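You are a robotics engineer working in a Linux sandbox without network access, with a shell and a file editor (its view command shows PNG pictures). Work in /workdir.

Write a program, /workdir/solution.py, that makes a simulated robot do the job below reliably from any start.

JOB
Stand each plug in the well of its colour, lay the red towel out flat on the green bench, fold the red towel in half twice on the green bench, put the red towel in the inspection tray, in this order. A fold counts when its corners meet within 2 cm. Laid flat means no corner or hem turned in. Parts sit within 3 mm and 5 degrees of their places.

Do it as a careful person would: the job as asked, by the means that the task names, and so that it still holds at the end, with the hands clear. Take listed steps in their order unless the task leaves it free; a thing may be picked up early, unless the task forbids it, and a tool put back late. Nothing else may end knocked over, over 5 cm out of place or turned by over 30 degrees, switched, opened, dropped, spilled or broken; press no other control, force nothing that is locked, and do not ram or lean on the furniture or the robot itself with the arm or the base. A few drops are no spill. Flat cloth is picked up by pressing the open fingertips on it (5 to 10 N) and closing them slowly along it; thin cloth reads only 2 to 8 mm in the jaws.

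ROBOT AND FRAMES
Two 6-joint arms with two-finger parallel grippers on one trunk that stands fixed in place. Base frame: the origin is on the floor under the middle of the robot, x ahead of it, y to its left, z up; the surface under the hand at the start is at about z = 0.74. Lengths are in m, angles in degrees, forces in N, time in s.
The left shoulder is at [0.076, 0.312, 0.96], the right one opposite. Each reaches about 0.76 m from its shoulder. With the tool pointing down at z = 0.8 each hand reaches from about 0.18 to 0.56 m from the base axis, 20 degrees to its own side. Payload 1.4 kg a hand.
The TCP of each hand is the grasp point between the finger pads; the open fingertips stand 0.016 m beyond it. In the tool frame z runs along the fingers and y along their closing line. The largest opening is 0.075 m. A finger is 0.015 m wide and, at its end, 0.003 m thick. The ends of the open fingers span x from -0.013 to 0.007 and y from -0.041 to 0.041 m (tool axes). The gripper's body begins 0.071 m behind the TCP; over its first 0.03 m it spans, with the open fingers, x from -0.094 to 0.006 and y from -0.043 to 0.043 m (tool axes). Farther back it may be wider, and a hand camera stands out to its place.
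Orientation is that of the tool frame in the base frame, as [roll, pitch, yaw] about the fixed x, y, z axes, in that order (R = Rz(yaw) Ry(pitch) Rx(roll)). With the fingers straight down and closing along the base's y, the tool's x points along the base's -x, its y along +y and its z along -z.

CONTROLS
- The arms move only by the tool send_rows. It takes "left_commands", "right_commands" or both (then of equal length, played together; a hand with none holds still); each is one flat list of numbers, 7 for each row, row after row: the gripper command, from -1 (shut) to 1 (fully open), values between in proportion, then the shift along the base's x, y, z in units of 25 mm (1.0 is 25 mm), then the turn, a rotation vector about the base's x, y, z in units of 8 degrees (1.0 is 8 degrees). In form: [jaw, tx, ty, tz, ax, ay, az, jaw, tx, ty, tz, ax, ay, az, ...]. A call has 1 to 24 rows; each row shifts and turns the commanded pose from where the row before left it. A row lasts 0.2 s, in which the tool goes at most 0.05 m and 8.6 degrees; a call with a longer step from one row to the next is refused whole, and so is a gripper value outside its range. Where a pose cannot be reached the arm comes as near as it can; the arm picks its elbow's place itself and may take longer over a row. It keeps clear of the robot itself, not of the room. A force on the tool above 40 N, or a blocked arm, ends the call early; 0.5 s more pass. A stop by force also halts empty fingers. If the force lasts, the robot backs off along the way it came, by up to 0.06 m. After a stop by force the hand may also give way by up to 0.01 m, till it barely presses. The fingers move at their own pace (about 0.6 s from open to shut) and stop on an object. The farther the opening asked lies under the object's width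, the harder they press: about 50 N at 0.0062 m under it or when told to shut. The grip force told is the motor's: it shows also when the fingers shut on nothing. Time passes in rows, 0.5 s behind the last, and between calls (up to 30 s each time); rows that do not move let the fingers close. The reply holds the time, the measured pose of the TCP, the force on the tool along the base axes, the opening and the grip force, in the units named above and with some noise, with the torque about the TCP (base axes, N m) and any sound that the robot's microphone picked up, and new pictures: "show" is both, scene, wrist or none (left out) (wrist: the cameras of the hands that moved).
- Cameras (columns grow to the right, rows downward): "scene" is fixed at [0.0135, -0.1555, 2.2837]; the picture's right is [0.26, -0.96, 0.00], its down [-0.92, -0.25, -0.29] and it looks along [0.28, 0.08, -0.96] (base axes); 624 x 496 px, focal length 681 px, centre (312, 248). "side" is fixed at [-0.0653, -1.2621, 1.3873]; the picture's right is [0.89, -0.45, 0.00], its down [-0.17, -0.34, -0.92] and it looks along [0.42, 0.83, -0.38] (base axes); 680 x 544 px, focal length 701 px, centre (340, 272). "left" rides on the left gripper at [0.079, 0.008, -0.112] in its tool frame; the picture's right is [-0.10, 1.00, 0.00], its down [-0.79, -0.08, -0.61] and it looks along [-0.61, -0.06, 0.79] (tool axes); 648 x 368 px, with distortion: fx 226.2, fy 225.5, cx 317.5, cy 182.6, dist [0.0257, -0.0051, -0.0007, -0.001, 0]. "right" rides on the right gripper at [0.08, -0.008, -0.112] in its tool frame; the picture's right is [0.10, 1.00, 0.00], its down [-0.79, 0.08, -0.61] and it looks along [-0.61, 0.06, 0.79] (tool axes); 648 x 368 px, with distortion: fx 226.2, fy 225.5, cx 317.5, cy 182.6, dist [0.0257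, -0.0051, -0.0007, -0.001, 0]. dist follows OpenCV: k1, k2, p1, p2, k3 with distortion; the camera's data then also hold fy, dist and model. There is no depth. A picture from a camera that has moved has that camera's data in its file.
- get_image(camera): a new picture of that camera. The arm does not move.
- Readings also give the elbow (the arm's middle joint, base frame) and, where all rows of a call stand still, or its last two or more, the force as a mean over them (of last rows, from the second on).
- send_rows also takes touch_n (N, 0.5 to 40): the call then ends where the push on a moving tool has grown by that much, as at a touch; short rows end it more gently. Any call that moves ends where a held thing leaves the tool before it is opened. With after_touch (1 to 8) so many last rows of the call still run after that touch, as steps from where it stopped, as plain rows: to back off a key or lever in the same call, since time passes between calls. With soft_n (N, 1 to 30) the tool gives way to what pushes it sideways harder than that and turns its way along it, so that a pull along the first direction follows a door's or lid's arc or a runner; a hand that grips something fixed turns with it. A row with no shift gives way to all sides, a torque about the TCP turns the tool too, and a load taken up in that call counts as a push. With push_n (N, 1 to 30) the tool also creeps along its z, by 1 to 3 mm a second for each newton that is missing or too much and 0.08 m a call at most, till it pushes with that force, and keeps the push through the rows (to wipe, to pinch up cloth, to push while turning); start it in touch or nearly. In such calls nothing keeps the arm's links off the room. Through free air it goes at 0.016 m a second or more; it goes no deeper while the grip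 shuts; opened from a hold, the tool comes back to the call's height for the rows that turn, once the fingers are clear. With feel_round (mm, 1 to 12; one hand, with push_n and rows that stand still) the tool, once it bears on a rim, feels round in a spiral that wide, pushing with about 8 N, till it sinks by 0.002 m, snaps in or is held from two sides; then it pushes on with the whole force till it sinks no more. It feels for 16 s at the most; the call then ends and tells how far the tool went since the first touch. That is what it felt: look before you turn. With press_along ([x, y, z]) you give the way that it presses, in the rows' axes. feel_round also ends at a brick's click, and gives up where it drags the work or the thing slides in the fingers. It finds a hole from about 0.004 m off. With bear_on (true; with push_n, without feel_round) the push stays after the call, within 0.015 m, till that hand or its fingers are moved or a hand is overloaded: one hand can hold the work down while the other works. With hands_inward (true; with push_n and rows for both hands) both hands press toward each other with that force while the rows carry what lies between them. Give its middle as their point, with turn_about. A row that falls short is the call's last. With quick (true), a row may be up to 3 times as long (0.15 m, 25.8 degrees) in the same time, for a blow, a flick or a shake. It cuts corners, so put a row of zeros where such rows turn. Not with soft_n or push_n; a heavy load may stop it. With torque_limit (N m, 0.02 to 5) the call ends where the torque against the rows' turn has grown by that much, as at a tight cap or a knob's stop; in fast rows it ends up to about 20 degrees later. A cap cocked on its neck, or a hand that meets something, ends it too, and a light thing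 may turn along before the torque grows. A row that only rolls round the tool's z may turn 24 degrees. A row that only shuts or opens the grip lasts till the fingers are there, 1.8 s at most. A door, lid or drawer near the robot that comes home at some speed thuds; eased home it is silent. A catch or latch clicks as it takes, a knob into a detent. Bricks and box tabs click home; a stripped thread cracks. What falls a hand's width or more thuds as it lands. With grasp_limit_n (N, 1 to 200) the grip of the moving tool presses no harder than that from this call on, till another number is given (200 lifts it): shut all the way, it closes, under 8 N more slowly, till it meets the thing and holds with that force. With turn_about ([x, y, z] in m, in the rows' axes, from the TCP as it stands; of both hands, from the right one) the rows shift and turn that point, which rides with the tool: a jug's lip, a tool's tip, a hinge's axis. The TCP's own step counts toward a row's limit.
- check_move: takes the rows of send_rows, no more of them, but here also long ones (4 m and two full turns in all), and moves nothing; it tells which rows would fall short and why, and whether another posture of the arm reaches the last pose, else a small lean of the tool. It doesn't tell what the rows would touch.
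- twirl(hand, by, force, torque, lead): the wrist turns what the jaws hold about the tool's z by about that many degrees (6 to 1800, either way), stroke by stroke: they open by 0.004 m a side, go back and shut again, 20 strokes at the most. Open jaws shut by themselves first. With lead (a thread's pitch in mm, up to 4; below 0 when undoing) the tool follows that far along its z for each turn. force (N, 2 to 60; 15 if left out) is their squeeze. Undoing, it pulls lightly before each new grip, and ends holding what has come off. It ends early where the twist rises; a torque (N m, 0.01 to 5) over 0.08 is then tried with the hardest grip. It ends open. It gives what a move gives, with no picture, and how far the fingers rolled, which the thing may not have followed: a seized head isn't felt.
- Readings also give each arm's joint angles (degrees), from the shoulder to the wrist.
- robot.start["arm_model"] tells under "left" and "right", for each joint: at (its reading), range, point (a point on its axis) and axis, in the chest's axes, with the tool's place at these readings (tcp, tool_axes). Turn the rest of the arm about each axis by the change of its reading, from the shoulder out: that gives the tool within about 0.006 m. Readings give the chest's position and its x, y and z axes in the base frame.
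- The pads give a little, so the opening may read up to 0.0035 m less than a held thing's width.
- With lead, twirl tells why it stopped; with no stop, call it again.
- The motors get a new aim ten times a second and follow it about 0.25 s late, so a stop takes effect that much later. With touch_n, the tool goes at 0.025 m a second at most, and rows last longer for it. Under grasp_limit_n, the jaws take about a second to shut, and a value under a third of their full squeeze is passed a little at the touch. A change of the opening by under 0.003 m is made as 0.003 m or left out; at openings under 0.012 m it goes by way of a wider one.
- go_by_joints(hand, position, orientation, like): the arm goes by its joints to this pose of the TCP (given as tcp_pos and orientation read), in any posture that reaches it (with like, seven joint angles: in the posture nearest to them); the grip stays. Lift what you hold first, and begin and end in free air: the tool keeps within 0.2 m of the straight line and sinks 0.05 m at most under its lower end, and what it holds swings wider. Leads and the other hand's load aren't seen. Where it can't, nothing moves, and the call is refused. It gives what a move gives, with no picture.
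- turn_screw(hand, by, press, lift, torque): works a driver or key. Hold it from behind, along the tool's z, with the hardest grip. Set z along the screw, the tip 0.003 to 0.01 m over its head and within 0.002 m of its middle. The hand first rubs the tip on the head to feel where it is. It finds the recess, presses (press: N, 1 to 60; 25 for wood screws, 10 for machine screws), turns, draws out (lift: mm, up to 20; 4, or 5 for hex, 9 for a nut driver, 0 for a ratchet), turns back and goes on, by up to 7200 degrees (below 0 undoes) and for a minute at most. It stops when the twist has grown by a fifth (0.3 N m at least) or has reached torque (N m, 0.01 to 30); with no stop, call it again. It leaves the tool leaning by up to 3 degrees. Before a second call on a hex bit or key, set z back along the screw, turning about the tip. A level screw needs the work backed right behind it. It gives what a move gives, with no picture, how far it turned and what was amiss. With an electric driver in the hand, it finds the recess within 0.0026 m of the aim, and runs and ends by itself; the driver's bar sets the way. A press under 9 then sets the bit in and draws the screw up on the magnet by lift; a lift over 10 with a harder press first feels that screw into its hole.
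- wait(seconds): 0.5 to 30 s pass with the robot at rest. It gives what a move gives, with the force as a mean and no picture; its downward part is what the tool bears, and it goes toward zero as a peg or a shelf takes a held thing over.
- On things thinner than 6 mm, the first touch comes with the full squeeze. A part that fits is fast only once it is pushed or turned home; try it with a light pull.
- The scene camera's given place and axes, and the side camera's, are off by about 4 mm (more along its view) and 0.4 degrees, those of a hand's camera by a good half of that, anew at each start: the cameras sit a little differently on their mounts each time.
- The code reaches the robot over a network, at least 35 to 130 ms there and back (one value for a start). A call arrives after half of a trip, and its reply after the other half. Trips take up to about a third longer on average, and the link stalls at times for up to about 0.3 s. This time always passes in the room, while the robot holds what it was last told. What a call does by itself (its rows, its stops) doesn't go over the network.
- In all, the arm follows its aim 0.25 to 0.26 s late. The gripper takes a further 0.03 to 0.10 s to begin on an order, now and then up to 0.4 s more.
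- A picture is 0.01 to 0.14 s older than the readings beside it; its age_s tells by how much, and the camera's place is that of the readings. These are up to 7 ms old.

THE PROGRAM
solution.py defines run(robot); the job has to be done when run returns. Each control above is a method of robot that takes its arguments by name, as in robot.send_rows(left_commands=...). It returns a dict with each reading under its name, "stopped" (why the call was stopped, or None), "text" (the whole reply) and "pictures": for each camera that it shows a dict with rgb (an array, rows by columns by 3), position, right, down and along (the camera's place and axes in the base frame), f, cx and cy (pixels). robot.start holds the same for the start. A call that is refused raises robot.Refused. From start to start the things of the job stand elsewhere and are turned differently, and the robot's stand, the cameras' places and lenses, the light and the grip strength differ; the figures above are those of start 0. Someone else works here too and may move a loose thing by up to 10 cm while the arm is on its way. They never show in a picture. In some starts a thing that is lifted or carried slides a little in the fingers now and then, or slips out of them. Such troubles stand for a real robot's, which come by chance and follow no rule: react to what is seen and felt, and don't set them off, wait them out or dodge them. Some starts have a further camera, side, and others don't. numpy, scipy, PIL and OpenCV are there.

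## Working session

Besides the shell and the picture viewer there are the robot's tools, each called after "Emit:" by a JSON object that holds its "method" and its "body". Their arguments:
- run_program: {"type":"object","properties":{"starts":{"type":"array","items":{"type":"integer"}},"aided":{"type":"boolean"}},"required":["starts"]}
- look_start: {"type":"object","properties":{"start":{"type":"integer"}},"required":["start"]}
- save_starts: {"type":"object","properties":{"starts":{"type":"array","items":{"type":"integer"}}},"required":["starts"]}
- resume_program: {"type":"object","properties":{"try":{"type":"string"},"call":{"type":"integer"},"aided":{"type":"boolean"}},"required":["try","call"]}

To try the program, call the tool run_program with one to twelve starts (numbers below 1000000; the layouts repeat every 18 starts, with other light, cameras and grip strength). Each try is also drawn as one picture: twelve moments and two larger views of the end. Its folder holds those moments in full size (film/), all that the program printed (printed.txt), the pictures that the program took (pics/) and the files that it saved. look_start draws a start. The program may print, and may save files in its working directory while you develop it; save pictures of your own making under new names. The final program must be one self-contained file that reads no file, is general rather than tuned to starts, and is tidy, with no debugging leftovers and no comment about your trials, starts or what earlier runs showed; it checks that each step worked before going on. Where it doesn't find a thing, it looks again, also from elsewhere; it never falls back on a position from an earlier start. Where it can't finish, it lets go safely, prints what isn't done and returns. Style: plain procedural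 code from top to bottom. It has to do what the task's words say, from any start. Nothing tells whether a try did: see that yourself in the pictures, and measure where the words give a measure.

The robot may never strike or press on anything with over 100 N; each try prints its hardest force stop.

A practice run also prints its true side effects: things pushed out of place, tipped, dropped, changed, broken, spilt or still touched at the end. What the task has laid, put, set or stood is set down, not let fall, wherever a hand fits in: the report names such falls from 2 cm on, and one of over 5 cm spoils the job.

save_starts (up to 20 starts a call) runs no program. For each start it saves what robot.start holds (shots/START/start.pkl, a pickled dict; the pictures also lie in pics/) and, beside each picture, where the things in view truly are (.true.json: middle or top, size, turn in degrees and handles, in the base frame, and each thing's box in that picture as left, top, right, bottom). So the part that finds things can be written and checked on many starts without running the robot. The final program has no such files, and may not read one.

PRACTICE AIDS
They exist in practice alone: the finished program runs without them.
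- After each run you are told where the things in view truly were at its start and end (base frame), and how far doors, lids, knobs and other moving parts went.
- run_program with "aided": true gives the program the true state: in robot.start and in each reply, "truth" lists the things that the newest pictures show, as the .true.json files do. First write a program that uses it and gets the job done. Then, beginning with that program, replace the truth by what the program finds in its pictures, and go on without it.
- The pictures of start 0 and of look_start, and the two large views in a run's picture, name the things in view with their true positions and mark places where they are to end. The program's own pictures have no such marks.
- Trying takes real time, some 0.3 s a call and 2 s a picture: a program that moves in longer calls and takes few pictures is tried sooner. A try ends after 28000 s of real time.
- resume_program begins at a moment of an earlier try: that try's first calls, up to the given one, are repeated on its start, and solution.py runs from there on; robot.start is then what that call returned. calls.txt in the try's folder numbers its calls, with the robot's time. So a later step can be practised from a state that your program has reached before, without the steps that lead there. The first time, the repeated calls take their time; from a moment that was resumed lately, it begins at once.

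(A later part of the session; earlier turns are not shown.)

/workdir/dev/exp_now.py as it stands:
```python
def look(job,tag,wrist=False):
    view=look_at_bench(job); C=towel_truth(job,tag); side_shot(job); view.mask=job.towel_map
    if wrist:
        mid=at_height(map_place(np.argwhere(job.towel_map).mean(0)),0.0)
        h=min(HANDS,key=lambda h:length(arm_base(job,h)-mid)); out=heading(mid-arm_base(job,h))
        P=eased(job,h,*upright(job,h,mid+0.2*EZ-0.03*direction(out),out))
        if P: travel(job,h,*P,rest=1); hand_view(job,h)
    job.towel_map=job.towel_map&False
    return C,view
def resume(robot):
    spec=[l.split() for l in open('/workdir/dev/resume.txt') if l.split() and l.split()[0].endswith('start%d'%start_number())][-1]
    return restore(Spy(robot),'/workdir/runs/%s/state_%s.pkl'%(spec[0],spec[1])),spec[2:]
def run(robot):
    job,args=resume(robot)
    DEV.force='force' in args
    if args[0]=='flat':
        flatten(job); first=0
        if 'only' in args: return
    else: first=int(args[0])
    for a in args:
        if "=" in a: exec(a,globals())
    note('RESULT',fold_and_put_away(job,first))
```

```bash
cd /workdir; cat src/30_views.py | sed -n 1,205p | head -210
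```

```text
# ---------------------------------------------------------------- pictures and the fixed things in them

def raw_view(picture):
    rgb = np.asarray(picture["rgb"], np.float32)
    return Record(rgb=rgb, place=np.array(picture["position"], float),
                  axes=np.stack([picture["right"], picture["down"], picture["along"]], 1).astype(float),
                  focal=np.array([picture["f"], picture.get("fy", picture["f"])]),
                  centre=np.array([picture["cx"], picture["cy"]]),
                  dist=np.array(picture.get("dist", np.zeros(5)), float))


def add_colours(view):
    """Take the colour cast out by the greys in the picture, and add maps of the colours that matter."""
    some = view.rgb[::4, ::4].reshape(-1, 3)
    some = some[(some.min(1) > 25) & (some.max(1) < 245)]
    shares = some / some.mean(1, keepdims=True)
    cast = np.ones(3)
    for width in (0.14, 0.09, 0.06):
        grey = length(shares - cast) < width
        cast = np.median(shares[grey], 0) if grey.sum() > 50 else cast
    view.rgb = (view.rgb / cast).astype(np.float32)
    view.soft = cv2.GaussianBlur(view.rgb, (0, 0), 0.7)
    red, green, blue = np.moveaxis(view.soft, -1, 0)
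    view.light = (red + green + blue) / 3
    total = 3 * view.light + 30
    view.bench = np.clip(np.minimum(green - red, 1.6 * (green - blue)) / total / 0.09, -0.3, 1.2)
    view.wood = np.clip(np.minimum(red - blue, 1.6 * (green - blue)) / total / 0.13, -0.3, 1.2)
    view.red = (red - green - np.abs(green - blue)) / total / 0.25
    view.shades = handle_shades(view)
    return view


def rectangle_edges(half, count):
    """Points on the sides of a rectangle about the origin, and the way inward at each."""
    points, inward = [], []
    for axis, sign in itertools.product((0, 1), (-1, 1)):
        n = max(4, int(count * half[1 - axis] / half.sum() / 2))
        side = np.zeros((n, 3))
        side[:, axis] = sign * half[axis]
        side[:, 1 - axis] = np.linspace(-0.94, 0.94, n) * half[1 - axis]
        points.append(side)
        inward.append(np.tile(-sign * np.eye(3)[axis], (n, 1)))
    return np.vstack(points), np.vstack(inward)


def bench_edges():
    points, inward = rectangle_edges(BENCH_HALF, 260)
    return Record(points=points - BENCH_BEVEL * EZ, inward=inward, colour="bench")


def in_rack(rack, points):
    """From the frame of the wooden rack of wells (its middle and heading) to the bench frame."""
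    return np.asarray(points, float) @ rotation(EZ * rack[2]).T + [rack[0], rack[1], 0.0]


def well_place(rack, colour):
    return in_rack(rack, WELLS_MIDDLE + (2.5 - COLOURS.index(colour)) * WELL_PITCH * EY)


def tray_height(job, points, margin=0.0):
    """How high the tray stands at these places, with its rim and its rack made wider by a margin."""
    local = ((at_height(points, 0.0) - at_height(job.rack, 0.0)) @ rotation(EZ * job.rack[2]))[..., :2]
    from_floor = np.abs(local - [TRAY_AHEAD, 0]).max(-1)
    high = (from_floor < TRAY_HALF + 0.008 + margin) | np.all(np.abs(local) < RACK_HALF + 0.008 + margin, -1)
    return np.where(from_floor < TRAY_HALF - margin, TRAY_FLOOR, high * RACK_TOP)


def rack_edges(rack):
    points, inward = rectangle_edges(RACK_HALF, 90)
    return Record(points=in_rack(rack, points + RACK_TOP * EZ), inward=inward @ rotation(EZ * rack[2]).T, colour="wood")


def well_edges(rack, colours):
    ring = np.array([direction(angle) for angle in np.arange(16) * np.pi / 8])
    points = [well_place(rack, c) + ring * (FOOT_RADIUS[c] + 0.0003) + (RACK_TOP - 0.0015) * EZ for c in colours]
    return Record(points=np.reshape(points, (-1, 3)), inward=np.tile(ring, (len(colours), 1)), colour="well")


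def edge_pixels(view, edges):
    """Which of the edge points are in view, their pixels, and the way inward in the picture."""
    pixels = project(view, edges.points)
    seen = in_picture(view, pixels, 3) & (unit(edges.points - view.place) @ view.axes[:, 2] > 0.45)
    along = project(view, edges.points + 0.001 * np.cross(edges.inward, EZ)) - pixels
    across = unit(along[:, ::-1] * [-1, 1])
    across *= np.sign(np.sum(across * (project(view, edges.points + 0.001 * edges.inward) - pixels), 1))[:, None]
    return np.flatnonzero(seen), pixels[seen], across[seen]


def find_edges(view, edges, span):
    """Search across each edge, span pixels either way. Returns the indices, pixels and normals of the finds."""
    index, pixels, across = edge_pixels(view, edges)
    if len(index) == 0:
        return index, pixels, across
    steps = np.arange(-span - 2, span + 2.1, 0.5)
    lines = pixels[:, None] + steps[None, :, None] * across[:, None]
    if edges.colour == "well":
        light = sample(view.light, lines)
        rise = (light[:, 8:] - light[:, :-8]) / (light[:, 8:] + 10) * (sample(view.wood, lines)[:, 8:] > 0.5) * 1.5
    else:
        colour = sample(getattr(view, edges.colour), lines)
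        rise = colour[:, 8:] - np.maximum(colour[:, :-8], 0)
    usable = in_picture(view, lines) & (sample(view.hidden, lines) < 0.5)
    rise = rise * (usable[:, 8:] & usable[:, :-8])
    best = np.argmax(rise - 0.1 * np.abs(steps[4:-4]) / max(span, 4), 1)
    rows = np.arange(len(best))
    found = rise[rows, best] > 0.4
    near = best[:, None] + np.arange(9)
    slope = length(np.gradient(sample(view.soft, lines), axis=1))[rows[:, None], near]
    weight = np.maximum(slope - 0.5 * slope.max(1, keepdims=True), 0) + 1e-9
    offset = (weight * steps[near]).sum(1) / weight.sum(1)
    return index[found], (pixels + offset[:, None] * across)[found], across[found]


def fit_edges(view_of, edges_of, doubt, spans, start=None):
    """Fit parameters (expected to be zero within the covariance doubt) so that model edges meet those in a picture.
    Returns them, their new covariance, and how many points agree."""
    values = np.zeros(len(doubt)) if start is None else start
    whiten = np.linalg.cholesky(np.linalg.inv(doubt)).T
    for span in spans:
        finds = [find_edges(view_of(values), edges, span) if span < 6 or edges.colour != "well" else None
                 for edges in edges_of(values)]
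        scale = max(0.6, span / 7)

        def misses(trial):
            view = view_of(trial)
            return np.concatenate([np.sum((project(view, edges.points[find[0]]) - find[1]) * find[2], 1)
                                   for edges, find in zip(edges_of(trial), finds) if find is not None])

        for _ in range(5):
            miss = misses(values)
            slopes = np.stack([(misses(values + 1e-5 * step) - miss) / 1e-5 for step in np.eye(len(values))], 1)
            weight = 1 / (1 + (miss / scale) ** 2) / (2 * scale)
            system = np.vstack([slopes * weight[:, None], whiten])
            values = values - np.linalg.lstsq(system, np.r_[miss * weight, whiten @ values], rcond=None)[0]
    return values, np.linalg.inv(system.T @ system), int(np.sum(np.abs(misses(values)) < 1.0))


def find_bench(job):
    """Set the bench frame from the scene camera, and correct that camera by the bench's known shape."""
    view = add_colours(raw_view(job.robot.get_image(camera="scene")["pictures"]["scene"]))
    view.hidden = np.zeros_like(view.light)
    parts = blobs(grown(shrunk(view.bench > 0.5, 1), 1))
    if not parts:
        return False
    green = sum(part for part in parts if part.sum() > 0.02 * parts[0].sum()) > 0
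    middle, short, long, yaw = bounding_rectangle(on_plane(view, np.argwhere(green)[:, ::-1], BENCH_Z))
    if max(abs(short - 2 * BENCH_HALF[0]), abs(long - 2 * BENCH_HALF[1])) > 0.08:
        return False
    yaw += np.pi * (direction(yaw)[:2] @ middle < 0)

    def from_bench(change):
        origin, frame = at_height(middle + change[:2], BENCH_Z), rotation(EZ * (yaw + change[2]))
        moved = nudged(view, change[3:])
        moved.place, moved.axes = (moved.place - origin) @ frame, frame.T @ moved.axes
        return moved

    doubt = np.diag(np.array([0.03, 0.03, 0.05, 0.004, 0.004, 0.012, 0.006, 0.006, 0.006]) ** 2)
    change, _, agreeing = fit_edges(from_bench, lambda _: [bench_edges()], doubt, (16, 8, 4, 2.5))
    job.origin, job.frame = at_height(middle + change[:2], BENCH_Z), rotation(EZ * (yaw + change[2]))
    job.scene = from_bench(change)
    return agreeing > 90


def scene_view(job, reply=None):
    picture = (reply or job.robot.get_image(camera="scene"))["pictures"]["scene"]
    view = add_colours(raw_view(picture))
    view.place, view.axes = job.scene.place, job.scene.axes
    view.hidden = (arm_mask(job, view, "left") | arm_mask(job, view, "right") | stand_mask(job, view)).astype(np.float32)
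    dev_view(job, "scene", view, picture)  #DEV
    return view


def rack_likeness(view, rack):
    """How well the view shows wood on the rack, neither wood nor bench in the tray, and bench round the two."""
    def mean(image, points):
        pixels = project(view, in_rack(rack, points))
        seen = sample(view.hidden, pixels) < 0.5
        return np.sum(np.clip(sample(image, pixels), 0, 1) * seen) / max(seen.sum(), 1)

    grid = np.stack(np.meshgrid(*[np.linspace(-0.9, 0.9, 12)] * 2), -1).reshape(-1, 2)
    ring = rectangle_edges(np.array([0.19, 0.145]), 60)[0] + (TRAY_AHEAD - RACK_HALF[0]) * EX
    return (mean(view.wood, at_height(grid * RACK_HALF, RACK_TOP)) + mean(view.bench, ring)
            - mean(np.maximum(view.wood, view.bench), at_height(grid * TRAY_HALF + [TRAY_AHEAD, 0], TRAY_FLOOR)))


def find_rack(view):
    """Middle and heading of the wooden rack of wells, which lies across the near end of the tray; or None.
    A part of it may be hidden."""
    wood = top_view(view, view.wood, RACK_TOP) > 0.55
    wood &= np.all(np.abs(map_points()[..., :2]) < BENCH_HALF, -1)
    guesses = []
    for part in blobs(shrunk(grown(wood, 2), 2))[:4]:
        middle, *sides, yaw = bounding_rectangle(map_place(np.argwhere(part)))
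        for quarter, flush in itertools.product(range(4), itertools.product((-1, 0, 1), repeat=2)):
            spare, turn = RACK_HALF - np.roll(sides, quarter) / 2, yaw + quarter * np.pi / 2
            if spare.min() > -0.012 and part.sum() * CELL ** 2 > 0.004:
                guesses.append(np.r_[middle + rotation(EZ * turn)[:2, :2] @ (flush * spare), turn])
    if not guesses:
        return None
    guess = max(guesses, key=lambda rack: rack_likeness(view, rack))
    change, _, agreeing = fit_edges(lambda _: view, lambda change: [rack_edges(guess + change)],
                                    np.diag([0.01, 0.01, 0.08]) ** 2, (5, 3, 2))
    return guess + change if agreeing > 28 and rack_likeness(view, guess + change) > 0.65 else None
```

```bash
cd /workdir; f=runs/022_start12; grep -E "black|TOWEL|CHECK|PLAN|SLIP|corner moved|pinched" $f/notes.txt | cut -c1-150 | awk -F']' '{n=substr($1,2)+0; if (n>230) print}' | head -60; sed -n 1,60p src/55_handles.py | head -5; grep -n "^def " src/50_calibrate.py src/55_handles.py src/20_arm.py src/10_geometry.py
```

```text
[260]   plug black None None (array([-0.187,  0.218,  0.028]), 0) None 
[263]   plug black None None (array([-0.187,  0.218,  0.028]), 0) None 
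[265]   plug black 0.2 [ 344.785 -180.508   45.699] (array([-0.187,  0.218,  0.028]), 0) 0.0 
[267]   plug black None None (array([-0.187,  0.218,  0.028]), 0) None 
[270]   plug black 0.11 [ 109.07  -556.028   38.581] (array([-0.187,  0.218,  0.028]), 0) 0.0 
[272]   plug black 0.53 [ -16.009 -620.918   -5.537] (array([-0.187,  0.218,  0.028]), 0) 93.6221 
[279] corner moved [ 0.01  -0.021  0.   ]
[286] pinched left [-0.174  0.234  0.016] F [2.3, 2.0, 9.5] w 0.0 37.3  [ 0.155 -0.723  3.874] [ 0.102 -0.517 -1.02 ] [ -4.863 -11.132  -0.714]
[290] corner moved [-0.004 -0.016  0.   ]
[298] pinched left [-0.184  0.21   0.016] F [1.1, 0.5, 8.9] w 0.0 40.5  [ 1.008 -1.733  2.364] [ 0.739 -1.729 -0.935] [ -6.829 -14.753  -0.768]
[302] corner moved None
[311] corner moved [0.007 0.002 0.   ]
[319] pinched left [-0.212  0.213  0.018] F [-1.7, 3.3, 10.1] w 0.0015 41.3  [-0.379  0.554  3.909] [-1.04   0.75   0.724] [ -1.94  -13.607   0.978]
[329] CHECKPOINT plugs call 329 clock 572.8
[330] TOWEL look0 [-0.081  0.305  0.004 -0.065  0.313  0.005 -0.108  0.413  0.021 -0.076  0.364  0.039] open 0.17 top 0.073 sides [0.069 0.018 0.11  0
[331] CHECKPOINT s0 call 331 clock 572.8
[335] corner moved [ 0.    -0.001  0.   ]
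[343] pinched left [-0.135  0.271  0.018] F [3.5, -2.4, 10.1] w 0.0 2.7  [-2.566  0.005  3.959] [-2.552  0.61   1.561] [-6.378 11.46   1.937]
[347] corner moved [-0.008  0.001  0.   ]
[355] pinched left [-0.139  0.278  0.018] F [-1.5, -1.2, 7.3] w 0.0023 52.7  [ 1.079 -1.584  3.071] [ 0.589 -1.387  1.667] [-1.949 11.474  1.995]
[361] TOWEL dragged [-0.152  0.119  0.001 -0.213  0.303  0.027 -0.29   0.33   0.001 -0.032  0.117  0.019] open 0.35 top 0.067 sides [0.121 0.196 0.086
[366] TOWEL dragged [-0.168  0.028  0.001 -0.174  0.127  0.014 -0.23   0.13   0.028 -0.119 -0.006  0.016] open 0.24 top 0.071 sides [0.061 0.1   0.058
[369] corner moved [0.005 0.001 0.   ]
[374] pinched right [-0.087 -0.022  0.017] F [3.3, -1.1, 9.6] w 0.0023 53.2  [-0.258 -0.489  1.364] [-0.358 -0.391  0.465] [-3.308 12.699  0.273]
[388] TOWEL hanging [-0.003  0.032  0.116 -0.015  0.176  0.253  0.009  0.182  0.198  0.033 -0.079  0.302] open 0.16 top 0.367 sides [0.22  0.199 0.06 
[391] TOWEL laid [-0.134  0.022  0.008 -0.306  0.175  0.001 -0.226  0.228  0.003 -0.294 -0.076  0.   ] open 0.38 top 0.031 sides [0.188 0.23  0.096 0.
[398] corner moved [ 0.004 -0.003  0.   ]
[406] pinched left [-0.144  0.041  0.018] F [0.3, -3.6, 7.7] w 0.0019 52.6  [ 1.312 -1.049  5.857] [ 1.44  -0.9    0.656] [3.425 4.867 0.801]
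[414] TOWEL hanging [-0.004  0.201  0.296 -0.038  0.21   0.005 -0.075 -0.026  0.001 -0.011 -0.017  0.3  ] open 0.13 top 0.316 sides [0.218 0.293 0.239
[417] TOWEL laid [-0.296  0.199  0.005 -0.087  0.199  0.001 -0.12  -0.035  0.002 -0.293 -0.011  0.022] open 0.45 top 0.044 sides [0.211 0.209 0.236 0.
[423] TOWEL look1 [-0.292  0.187  0.015 -0.087  0.199  0.001 -0.12  -0.035  0.002 -0.324 -0.008  0.036] open 0.47 top 0.043 sides [0.199 0.206 0.236 0
[424] CHECKPOINT s1 call 424 clock 746.1
[428] corner moved [0.002 0.002 0.   ]
[436] pinched left [-0.087  0.194  0.018] F [2.7, -0.3, 10.1] w 0.0015 52.5  [-0.882 -0.266  2.495] [-1.177  0.138  0.998] [ -7.186 -11.674   1.16 ]
[442] TOWEL dragged [-0.169  0.189  0.001 -0.176  0.423  0.029 -0.145  0.171  0.004 -0.06   0.027  0.001] open 0.44 top 0.068 sides [0.195 0.236 0.255
[446] corner moved [ 0.    -0.003  0.   ]
[454] pinched right [-0.061  0.039  0.016] F [-1.1, -1.3, 10.7] w 0.0023 50.9  [-0.381  0.164  2.88 ] [ 3.172  2.362 -0.568] [ 9.485 17.656 -1.033]
[472] TOWEL hanging [ 0.002  0.09   0.179  0.059  0.33   0.334  0.066  0.061  0.157  0.048 -0.158  0.363] open 0.29 top 0.38 sides [0.312 0.291 0.322 
[475] TOWEL laid [-0.224  0.139  0.001 -0.313  0.378  0.003 -0.167  0.149  0.001 -0.306 -0.112  0.   ] open 0.56 top 0.067 sides [0.264 0.255 0.272 0.
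[481] corner moved [ 0.    -0.002  0.   ]
[489] pinched left [-0.165  0.116  0.016] F [2.6, -2.0, 9.4] w 0.0017 40.4  [-1.062  1.007  4.636] [-0.247  1.863  0.103] [-7.326  3.972  0.379]
[496] TOWEL hanging [ 0.007 -0.064  0.021  0.001  0.257  0.048  0.028  0.254  0.33   0.028 -0.06   0.333] open 0.11 top 0.346 sides [0.313 0.322 0.283
[499] TOWEL laid [-0.027 -0.085  0.001 -0.051  0.259  0.001 -0.302  0.258  0.011 -0.306 -0.058  0.001] open 0.74 top 0.058 sides [0.28  0.345 0.251 0.
[505] TOWEL look2 [-0.045 -0.091  0.001 -0.051  0.258  0.001 -0.302  0.262  0.024 -0.31  -0.058  0.002] open 0.74 top 0.058 sides [0.267 0.349 0.252 0
[506] CHECKPOINT s2 call 506 clock 896.4
[509] corner moved [ 0.004 -0.009  0.   ]
[515] pinched left [-0.306  0.233  0.019] F [0.9, 1.9, 9.2] w 0.0017 54.0  [-0.213 -0.542  3.345] [-0.497 -0.346  2.447] [ -7.071 -12.084   2.713]
[519] corner moved [-0.001  0.     0.   ]
[527] pinched right [-0.326 -0.061  0.018] F [-2.1, -2.4, 9.7] w 0.0017 42.1  [0.327 0.251 3.433] [0.111 0.822 2.131] [7.019 9.422 1.98 ]
[539] TOWEL hanging [ 0.041 -0.133  0.071  0.02   0.203  0.021  0.029  0.232  0.354  0.039 -0.063  0.344] open 0.09 top 0.362 sides [0.282 0.34  0.334
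[542] TOWEL laid [-0.027 -0.118  0.001 -0.02   0.228  0.001 -0.313  0.231  0.006 -0.298 -0.063  0.002] open 0.78 top 0.058 sides [0.277 0.346 0.293 0.
[548] TOWEL end [-0.034 -0.117  0.001 -0.021  0.229  0.001 -0.322  0.243  0.014 -0.293 -0.039  0.002] open 0.77 top 0.059 sides [0.27  0.346 0.302 0.2
[549] CHECKPOINT end call 549 clock 970.9


# ---------------------------------------------------------------- seeing the plugs

def ramp(values, zero, one):
src/50_calibrate.py:5:def gripper_mask(view, place, axes, opening):
src/50_calibrate.py:14:def camera_slopes(job, hand, q):
src/50_calibrate.py:22:def rough_turn(view, edge_sets, pivot):
src/50_calibrate.py:39:def with_picture(job, camera):
src/50_calibrate.py:44:def hand_view(job, hand, reply=None):
src/50_calibrate.py:79:def finger_tip(view, pixel):
src/50_calibrate.py:93:def fit_mount(job, hand, view):
src/50_calibrate.py:116:def fit_arm(job, hand, replies):
src/50_calibrate.py:136:def calibrate(job, hand):
src/50_calibrate.py:152:def find_leaflet(view):
src/50_calibrate.py:172:def survey(job):
src/50_calibrate.py:196:def new_job(robot):
src/55_handles.py:5:def ramp(values, zero, one):
src/55_handles.py:9:def handle_shades(view):
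src/55_handles.py:29:def handle_scores(view, colour, feet, ups, blur):
src/55_handles.py:65:def fit_plug(views, colour, guess, spread, rough=False):
src/55_handles.py:83:def handle_middle(plug):
src/55_handles.py:87:def handle_peaks(view, colour):
src/55_handles.py:94:def handle_sized(view, places, widths):
src/55_handles.py:99:def distinct(places, gap):
src/55_handles.py:103:def printed_mask(job, view):
src/55_handles.py:113:def plugs_in(job, view, colours, lying=False):
src/55_handles.py:133:def plug_in_two(job, views, colour, near):
src/55_handles.py:160:def fit_foot(view, colour, foot, up, spread):
src/20_arm.py:5:def chain(hand, q):
src/20_arm.py:17:def joints_for(hand, place, axes):
src/20_arm.py:32:def read_pose(reply, hand):
src/20_arm.py:37:def read_joints(job, hand):
src/20_arm.py:41:def joint_errors(q, errors):
src/20_arm.py:49:def true_pose(job, hand, q, errors=None):
src/20_arm.py:57:def motor_joints(job, hand, place, axes):
src/20_arm.py:66:def pose(job, hand):
src/20_arm.py:70:def slack(q):
src/20_arm.py:75:def reach(job, hand, place, axes):
src/20_arm.py:79:def arm_base(job, hand):
src/20_arm.py:83:def camera_pose(job, hand, q, errors):
src/20_arm.py:90:def new_arm(start, hand):
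src/10_geometry.py:5:def unit(v):
src/10_geometry.py:10:def length(v):
src/10_geometry.py:14:def rotation(vector):
src/10_geometry.py:18:def rotation_vector(matrix):
src/10_geometry.py:22:def at_height(xy, z):
src/10_geometry.py:27:def heading(v):
src/10_geometry.py:31:def direction(angle):
src/10_geometry.py:35:def tool_axes(yaw, lean=0.0, toward=None):
src/10_geometry.py:42:def project(view, points):
src/10_geometry.py:52:def rays(view, pixels):
src/10_geometry.py:59:def on_plane(view, pixels, z=0.0):
src/10_geometry.py:64:def in_picture(view, pixels, border=1):
src/10_geometry.py:69:def sample(image, pixels):
src/10_geometry.py:79:def shape_mask(view, corners):
src/10_geometry.py:89:def nudged(view, change):
src/10_geometry.py:94:def map_points(z=0.0):
src/10_geometry.py:99:def map_place(cells):
src/10_geometry.py:103:def map_value(chart, points):
src/10_geometry.py:108:def top_view(view, image, z=0.0):
src/10_geometry.py:114:def blobs(mask):
src/10_geometry.py:121:def disc(radius):
src/10_geometry.py:125:def grown(mask, radius):
src/10_geometry.py:129:def shrunk(mask, radius):
src/10_geometry.py:133:def bounding_rectangle(points):
```

View /workdir/runs/022_start12/film.png

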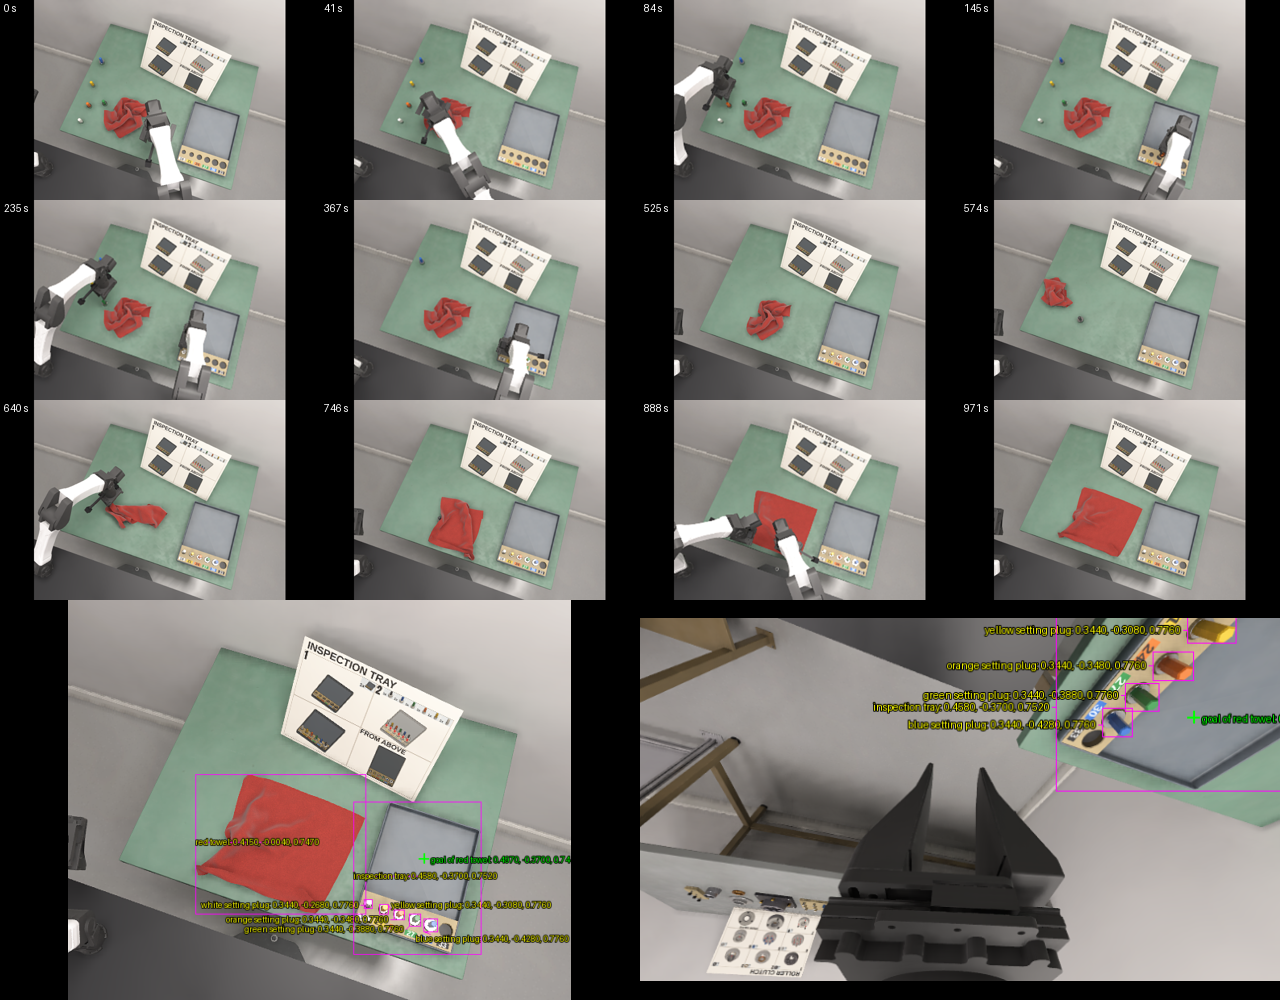

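```bash
cd /workdir; sed -n 130,199p src/50_calibrate.py; cat dev/t11_body.py; cat dev/go.sh
```

```text
            break
    best = max(fits, key=lambda fit: fit.total)
    arm.errors, arm.doubt, job.reply = best.errors, best.doubt, replies[-1]
    return best.good


def calibrate(job, hand):
    """Look at the bench from poses all over the arm's range, to learn its errors and its camera's mount."""
    base, replies = arm_base(job, hand), []
    for x, y, turn in ((-0.22, 0.15, 0), (-0.25, 0.36, 40), (-0.10, 0.36, -30), (-0.12, 0.0, 35), (-0.25, -0.10, -40),
                       (-0.22, -0.32, 10), (-0.10, -0.32, -35), (-0.30, 0.10, 70)):
        out, distance = heading([x, y] - base[:2]), length([x, y] - base[:2])
        place = at_height(base + direction(out) * np.clip(distance, 0.27, 0.52), 0.17)
        axes = tool_axes(out / 2 + np.radians(turn), np.radians(np.interp(distance, [0.3, 0.52], [5, 35])), out)
        q = motor_joints(job, hand, place, axes)
        if distance < 0.75 and slack(q) > 3 and room(job, hand, q) > 0.025:
            swing(job, hand, q, rest=1)
            replies.append(with_picture(job, hand))
    if not replies or fit_arm(job, hand, replies) < 2:
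        raise Trouble("the %s hand's camera could not be matched to the bench" % hand)


def find_leaflet(view):
    """The leaning leaflet at the back of the bench: the middle of its foot, its axes and half its width; or None."""
    points = map_points()
    taken = (top_view(view, view.bench) < 0.5) & (top_view(view, view.red) < 0.5) & (top_view(view, view.light) > 0)
    pale = top_view(view, view.light) > 1.15 * np.median(view.light[view.bench > 0.6])
    paper = taken & pale & np.all(np.abs(points[..., :2]) < BENCH_HALF - 0.01, -1) & (points[..., 0] > -0.08)
    parts = [part for part in blobs(grown(shrunk(grown(paper, 2), 5), 3)) if part.sum() * CELL ** 2 > 0.02]
    if not parts:
        return None
    columns = np.flatnonzero(parts[0].any(0))
    front = map_place(np.stack([parts[0].argmax(0)[columns], columns], 1))
    best = max(((np.abs(front @ direction(yaw)[:2] - offset) < 0.004).sum(), yaw, offset)
               for yaw in np.radians(np.arange(-30, 30.1, 1)) for offset in np.sort(front @ direction(yaw)[:2])[:40:8])
    _, yaw, offset = best
    across = front[np.abs(front @ direction(yaw)[:2] - offset) < 0.006] @ direction(yaw + np.pi / 2)[:2]
    foot = offset * direction(yaw) + (across.min() + across.max()) / 2 * direction(yaw + np.pi / 2)
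    return Record(foot=foot, axes=rotation(EZ * yaw) @ rotation(EY * np.radians(27)),
                  half=max(0.215, np.ptp(across) / 2))


def survey(job):
    """Find the bench, the tray and the leaflet, and calibrate both arms against them."""
    for attempt in range(4):
        if find_bench(job):
            break
        for hand in HANDS:
            park(job, hand, away=True)
    else:
        raise Trouble("the bench was not found")
    everywhere = map_points()[::25, ::25].reshape(-1, 3)
    everywhere = everywhere[np.all(np.abs(everywhere[:, :2]) < BENCH_HALF, 1)]
    for attempt in range(4):
        for hand in HANDS:
            park(job, hand, everywhere if attempt % 2 == 0 else None, away=attempt % 2 == 1)
        view = scene_view(job)
        job.rack, job.leaflet = find_rack(view), find_leaflet(view)
        if job.rack is not None:
            break
    else:
        raise Trouble("the tray was not found")
    note("rack", job.rack, "leaflet", job.leaflet and (job.leaflet.foot, job.leaflet.half))  #DEV
    return view


def new_job(robot):
    return Record(robot=robot, reply=robot.start, origin=BENCH_Z * EZ, frame=np.eye(3), scene=None, rack=None,
                  leaflet=None, plugs={}, seated=set(), confirmed=set(), tries=dict.fromkeys(COLOURS, 0), towel_map=None,
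                  arms={hand: new_arm(robot.start, hand) for hand in HANDS})
def run(robot):
    job,args=resume(robot)
    DEV.force='force' in args
    if args[0]=='flat':
        flatten(job); first=0
        if 'only' in args: return
    else: first=int(args[0])
    for a in args:
        if "=" in a: exec(a,globals())
    note('RESULT',fold_and_put_away(job,first))
#!/bin/bash
# go.sh body.py RUN STATE [CALL] [args]: build an experiment that resumes from that state
cd /workdir; body=$1; run=$2; st=$3; call=$4; shift 4
[ "$call" == "-" ] && call=$(python3 -c "
import re;print([l.split('call')[1].split()[0] for l in open('runs/$run/notes.txt') if 'CHECKPOINT $st ' in l][-1])")
echo "$run $st $@" >> dev/resume.txt; echo $((call+1)) > dev/call${run##*start}.txt
cat dev/towel_exp.py dev/$body > dev/exp_now.py; dev/build.sh exp_now.py; echo resume $run call $call
```

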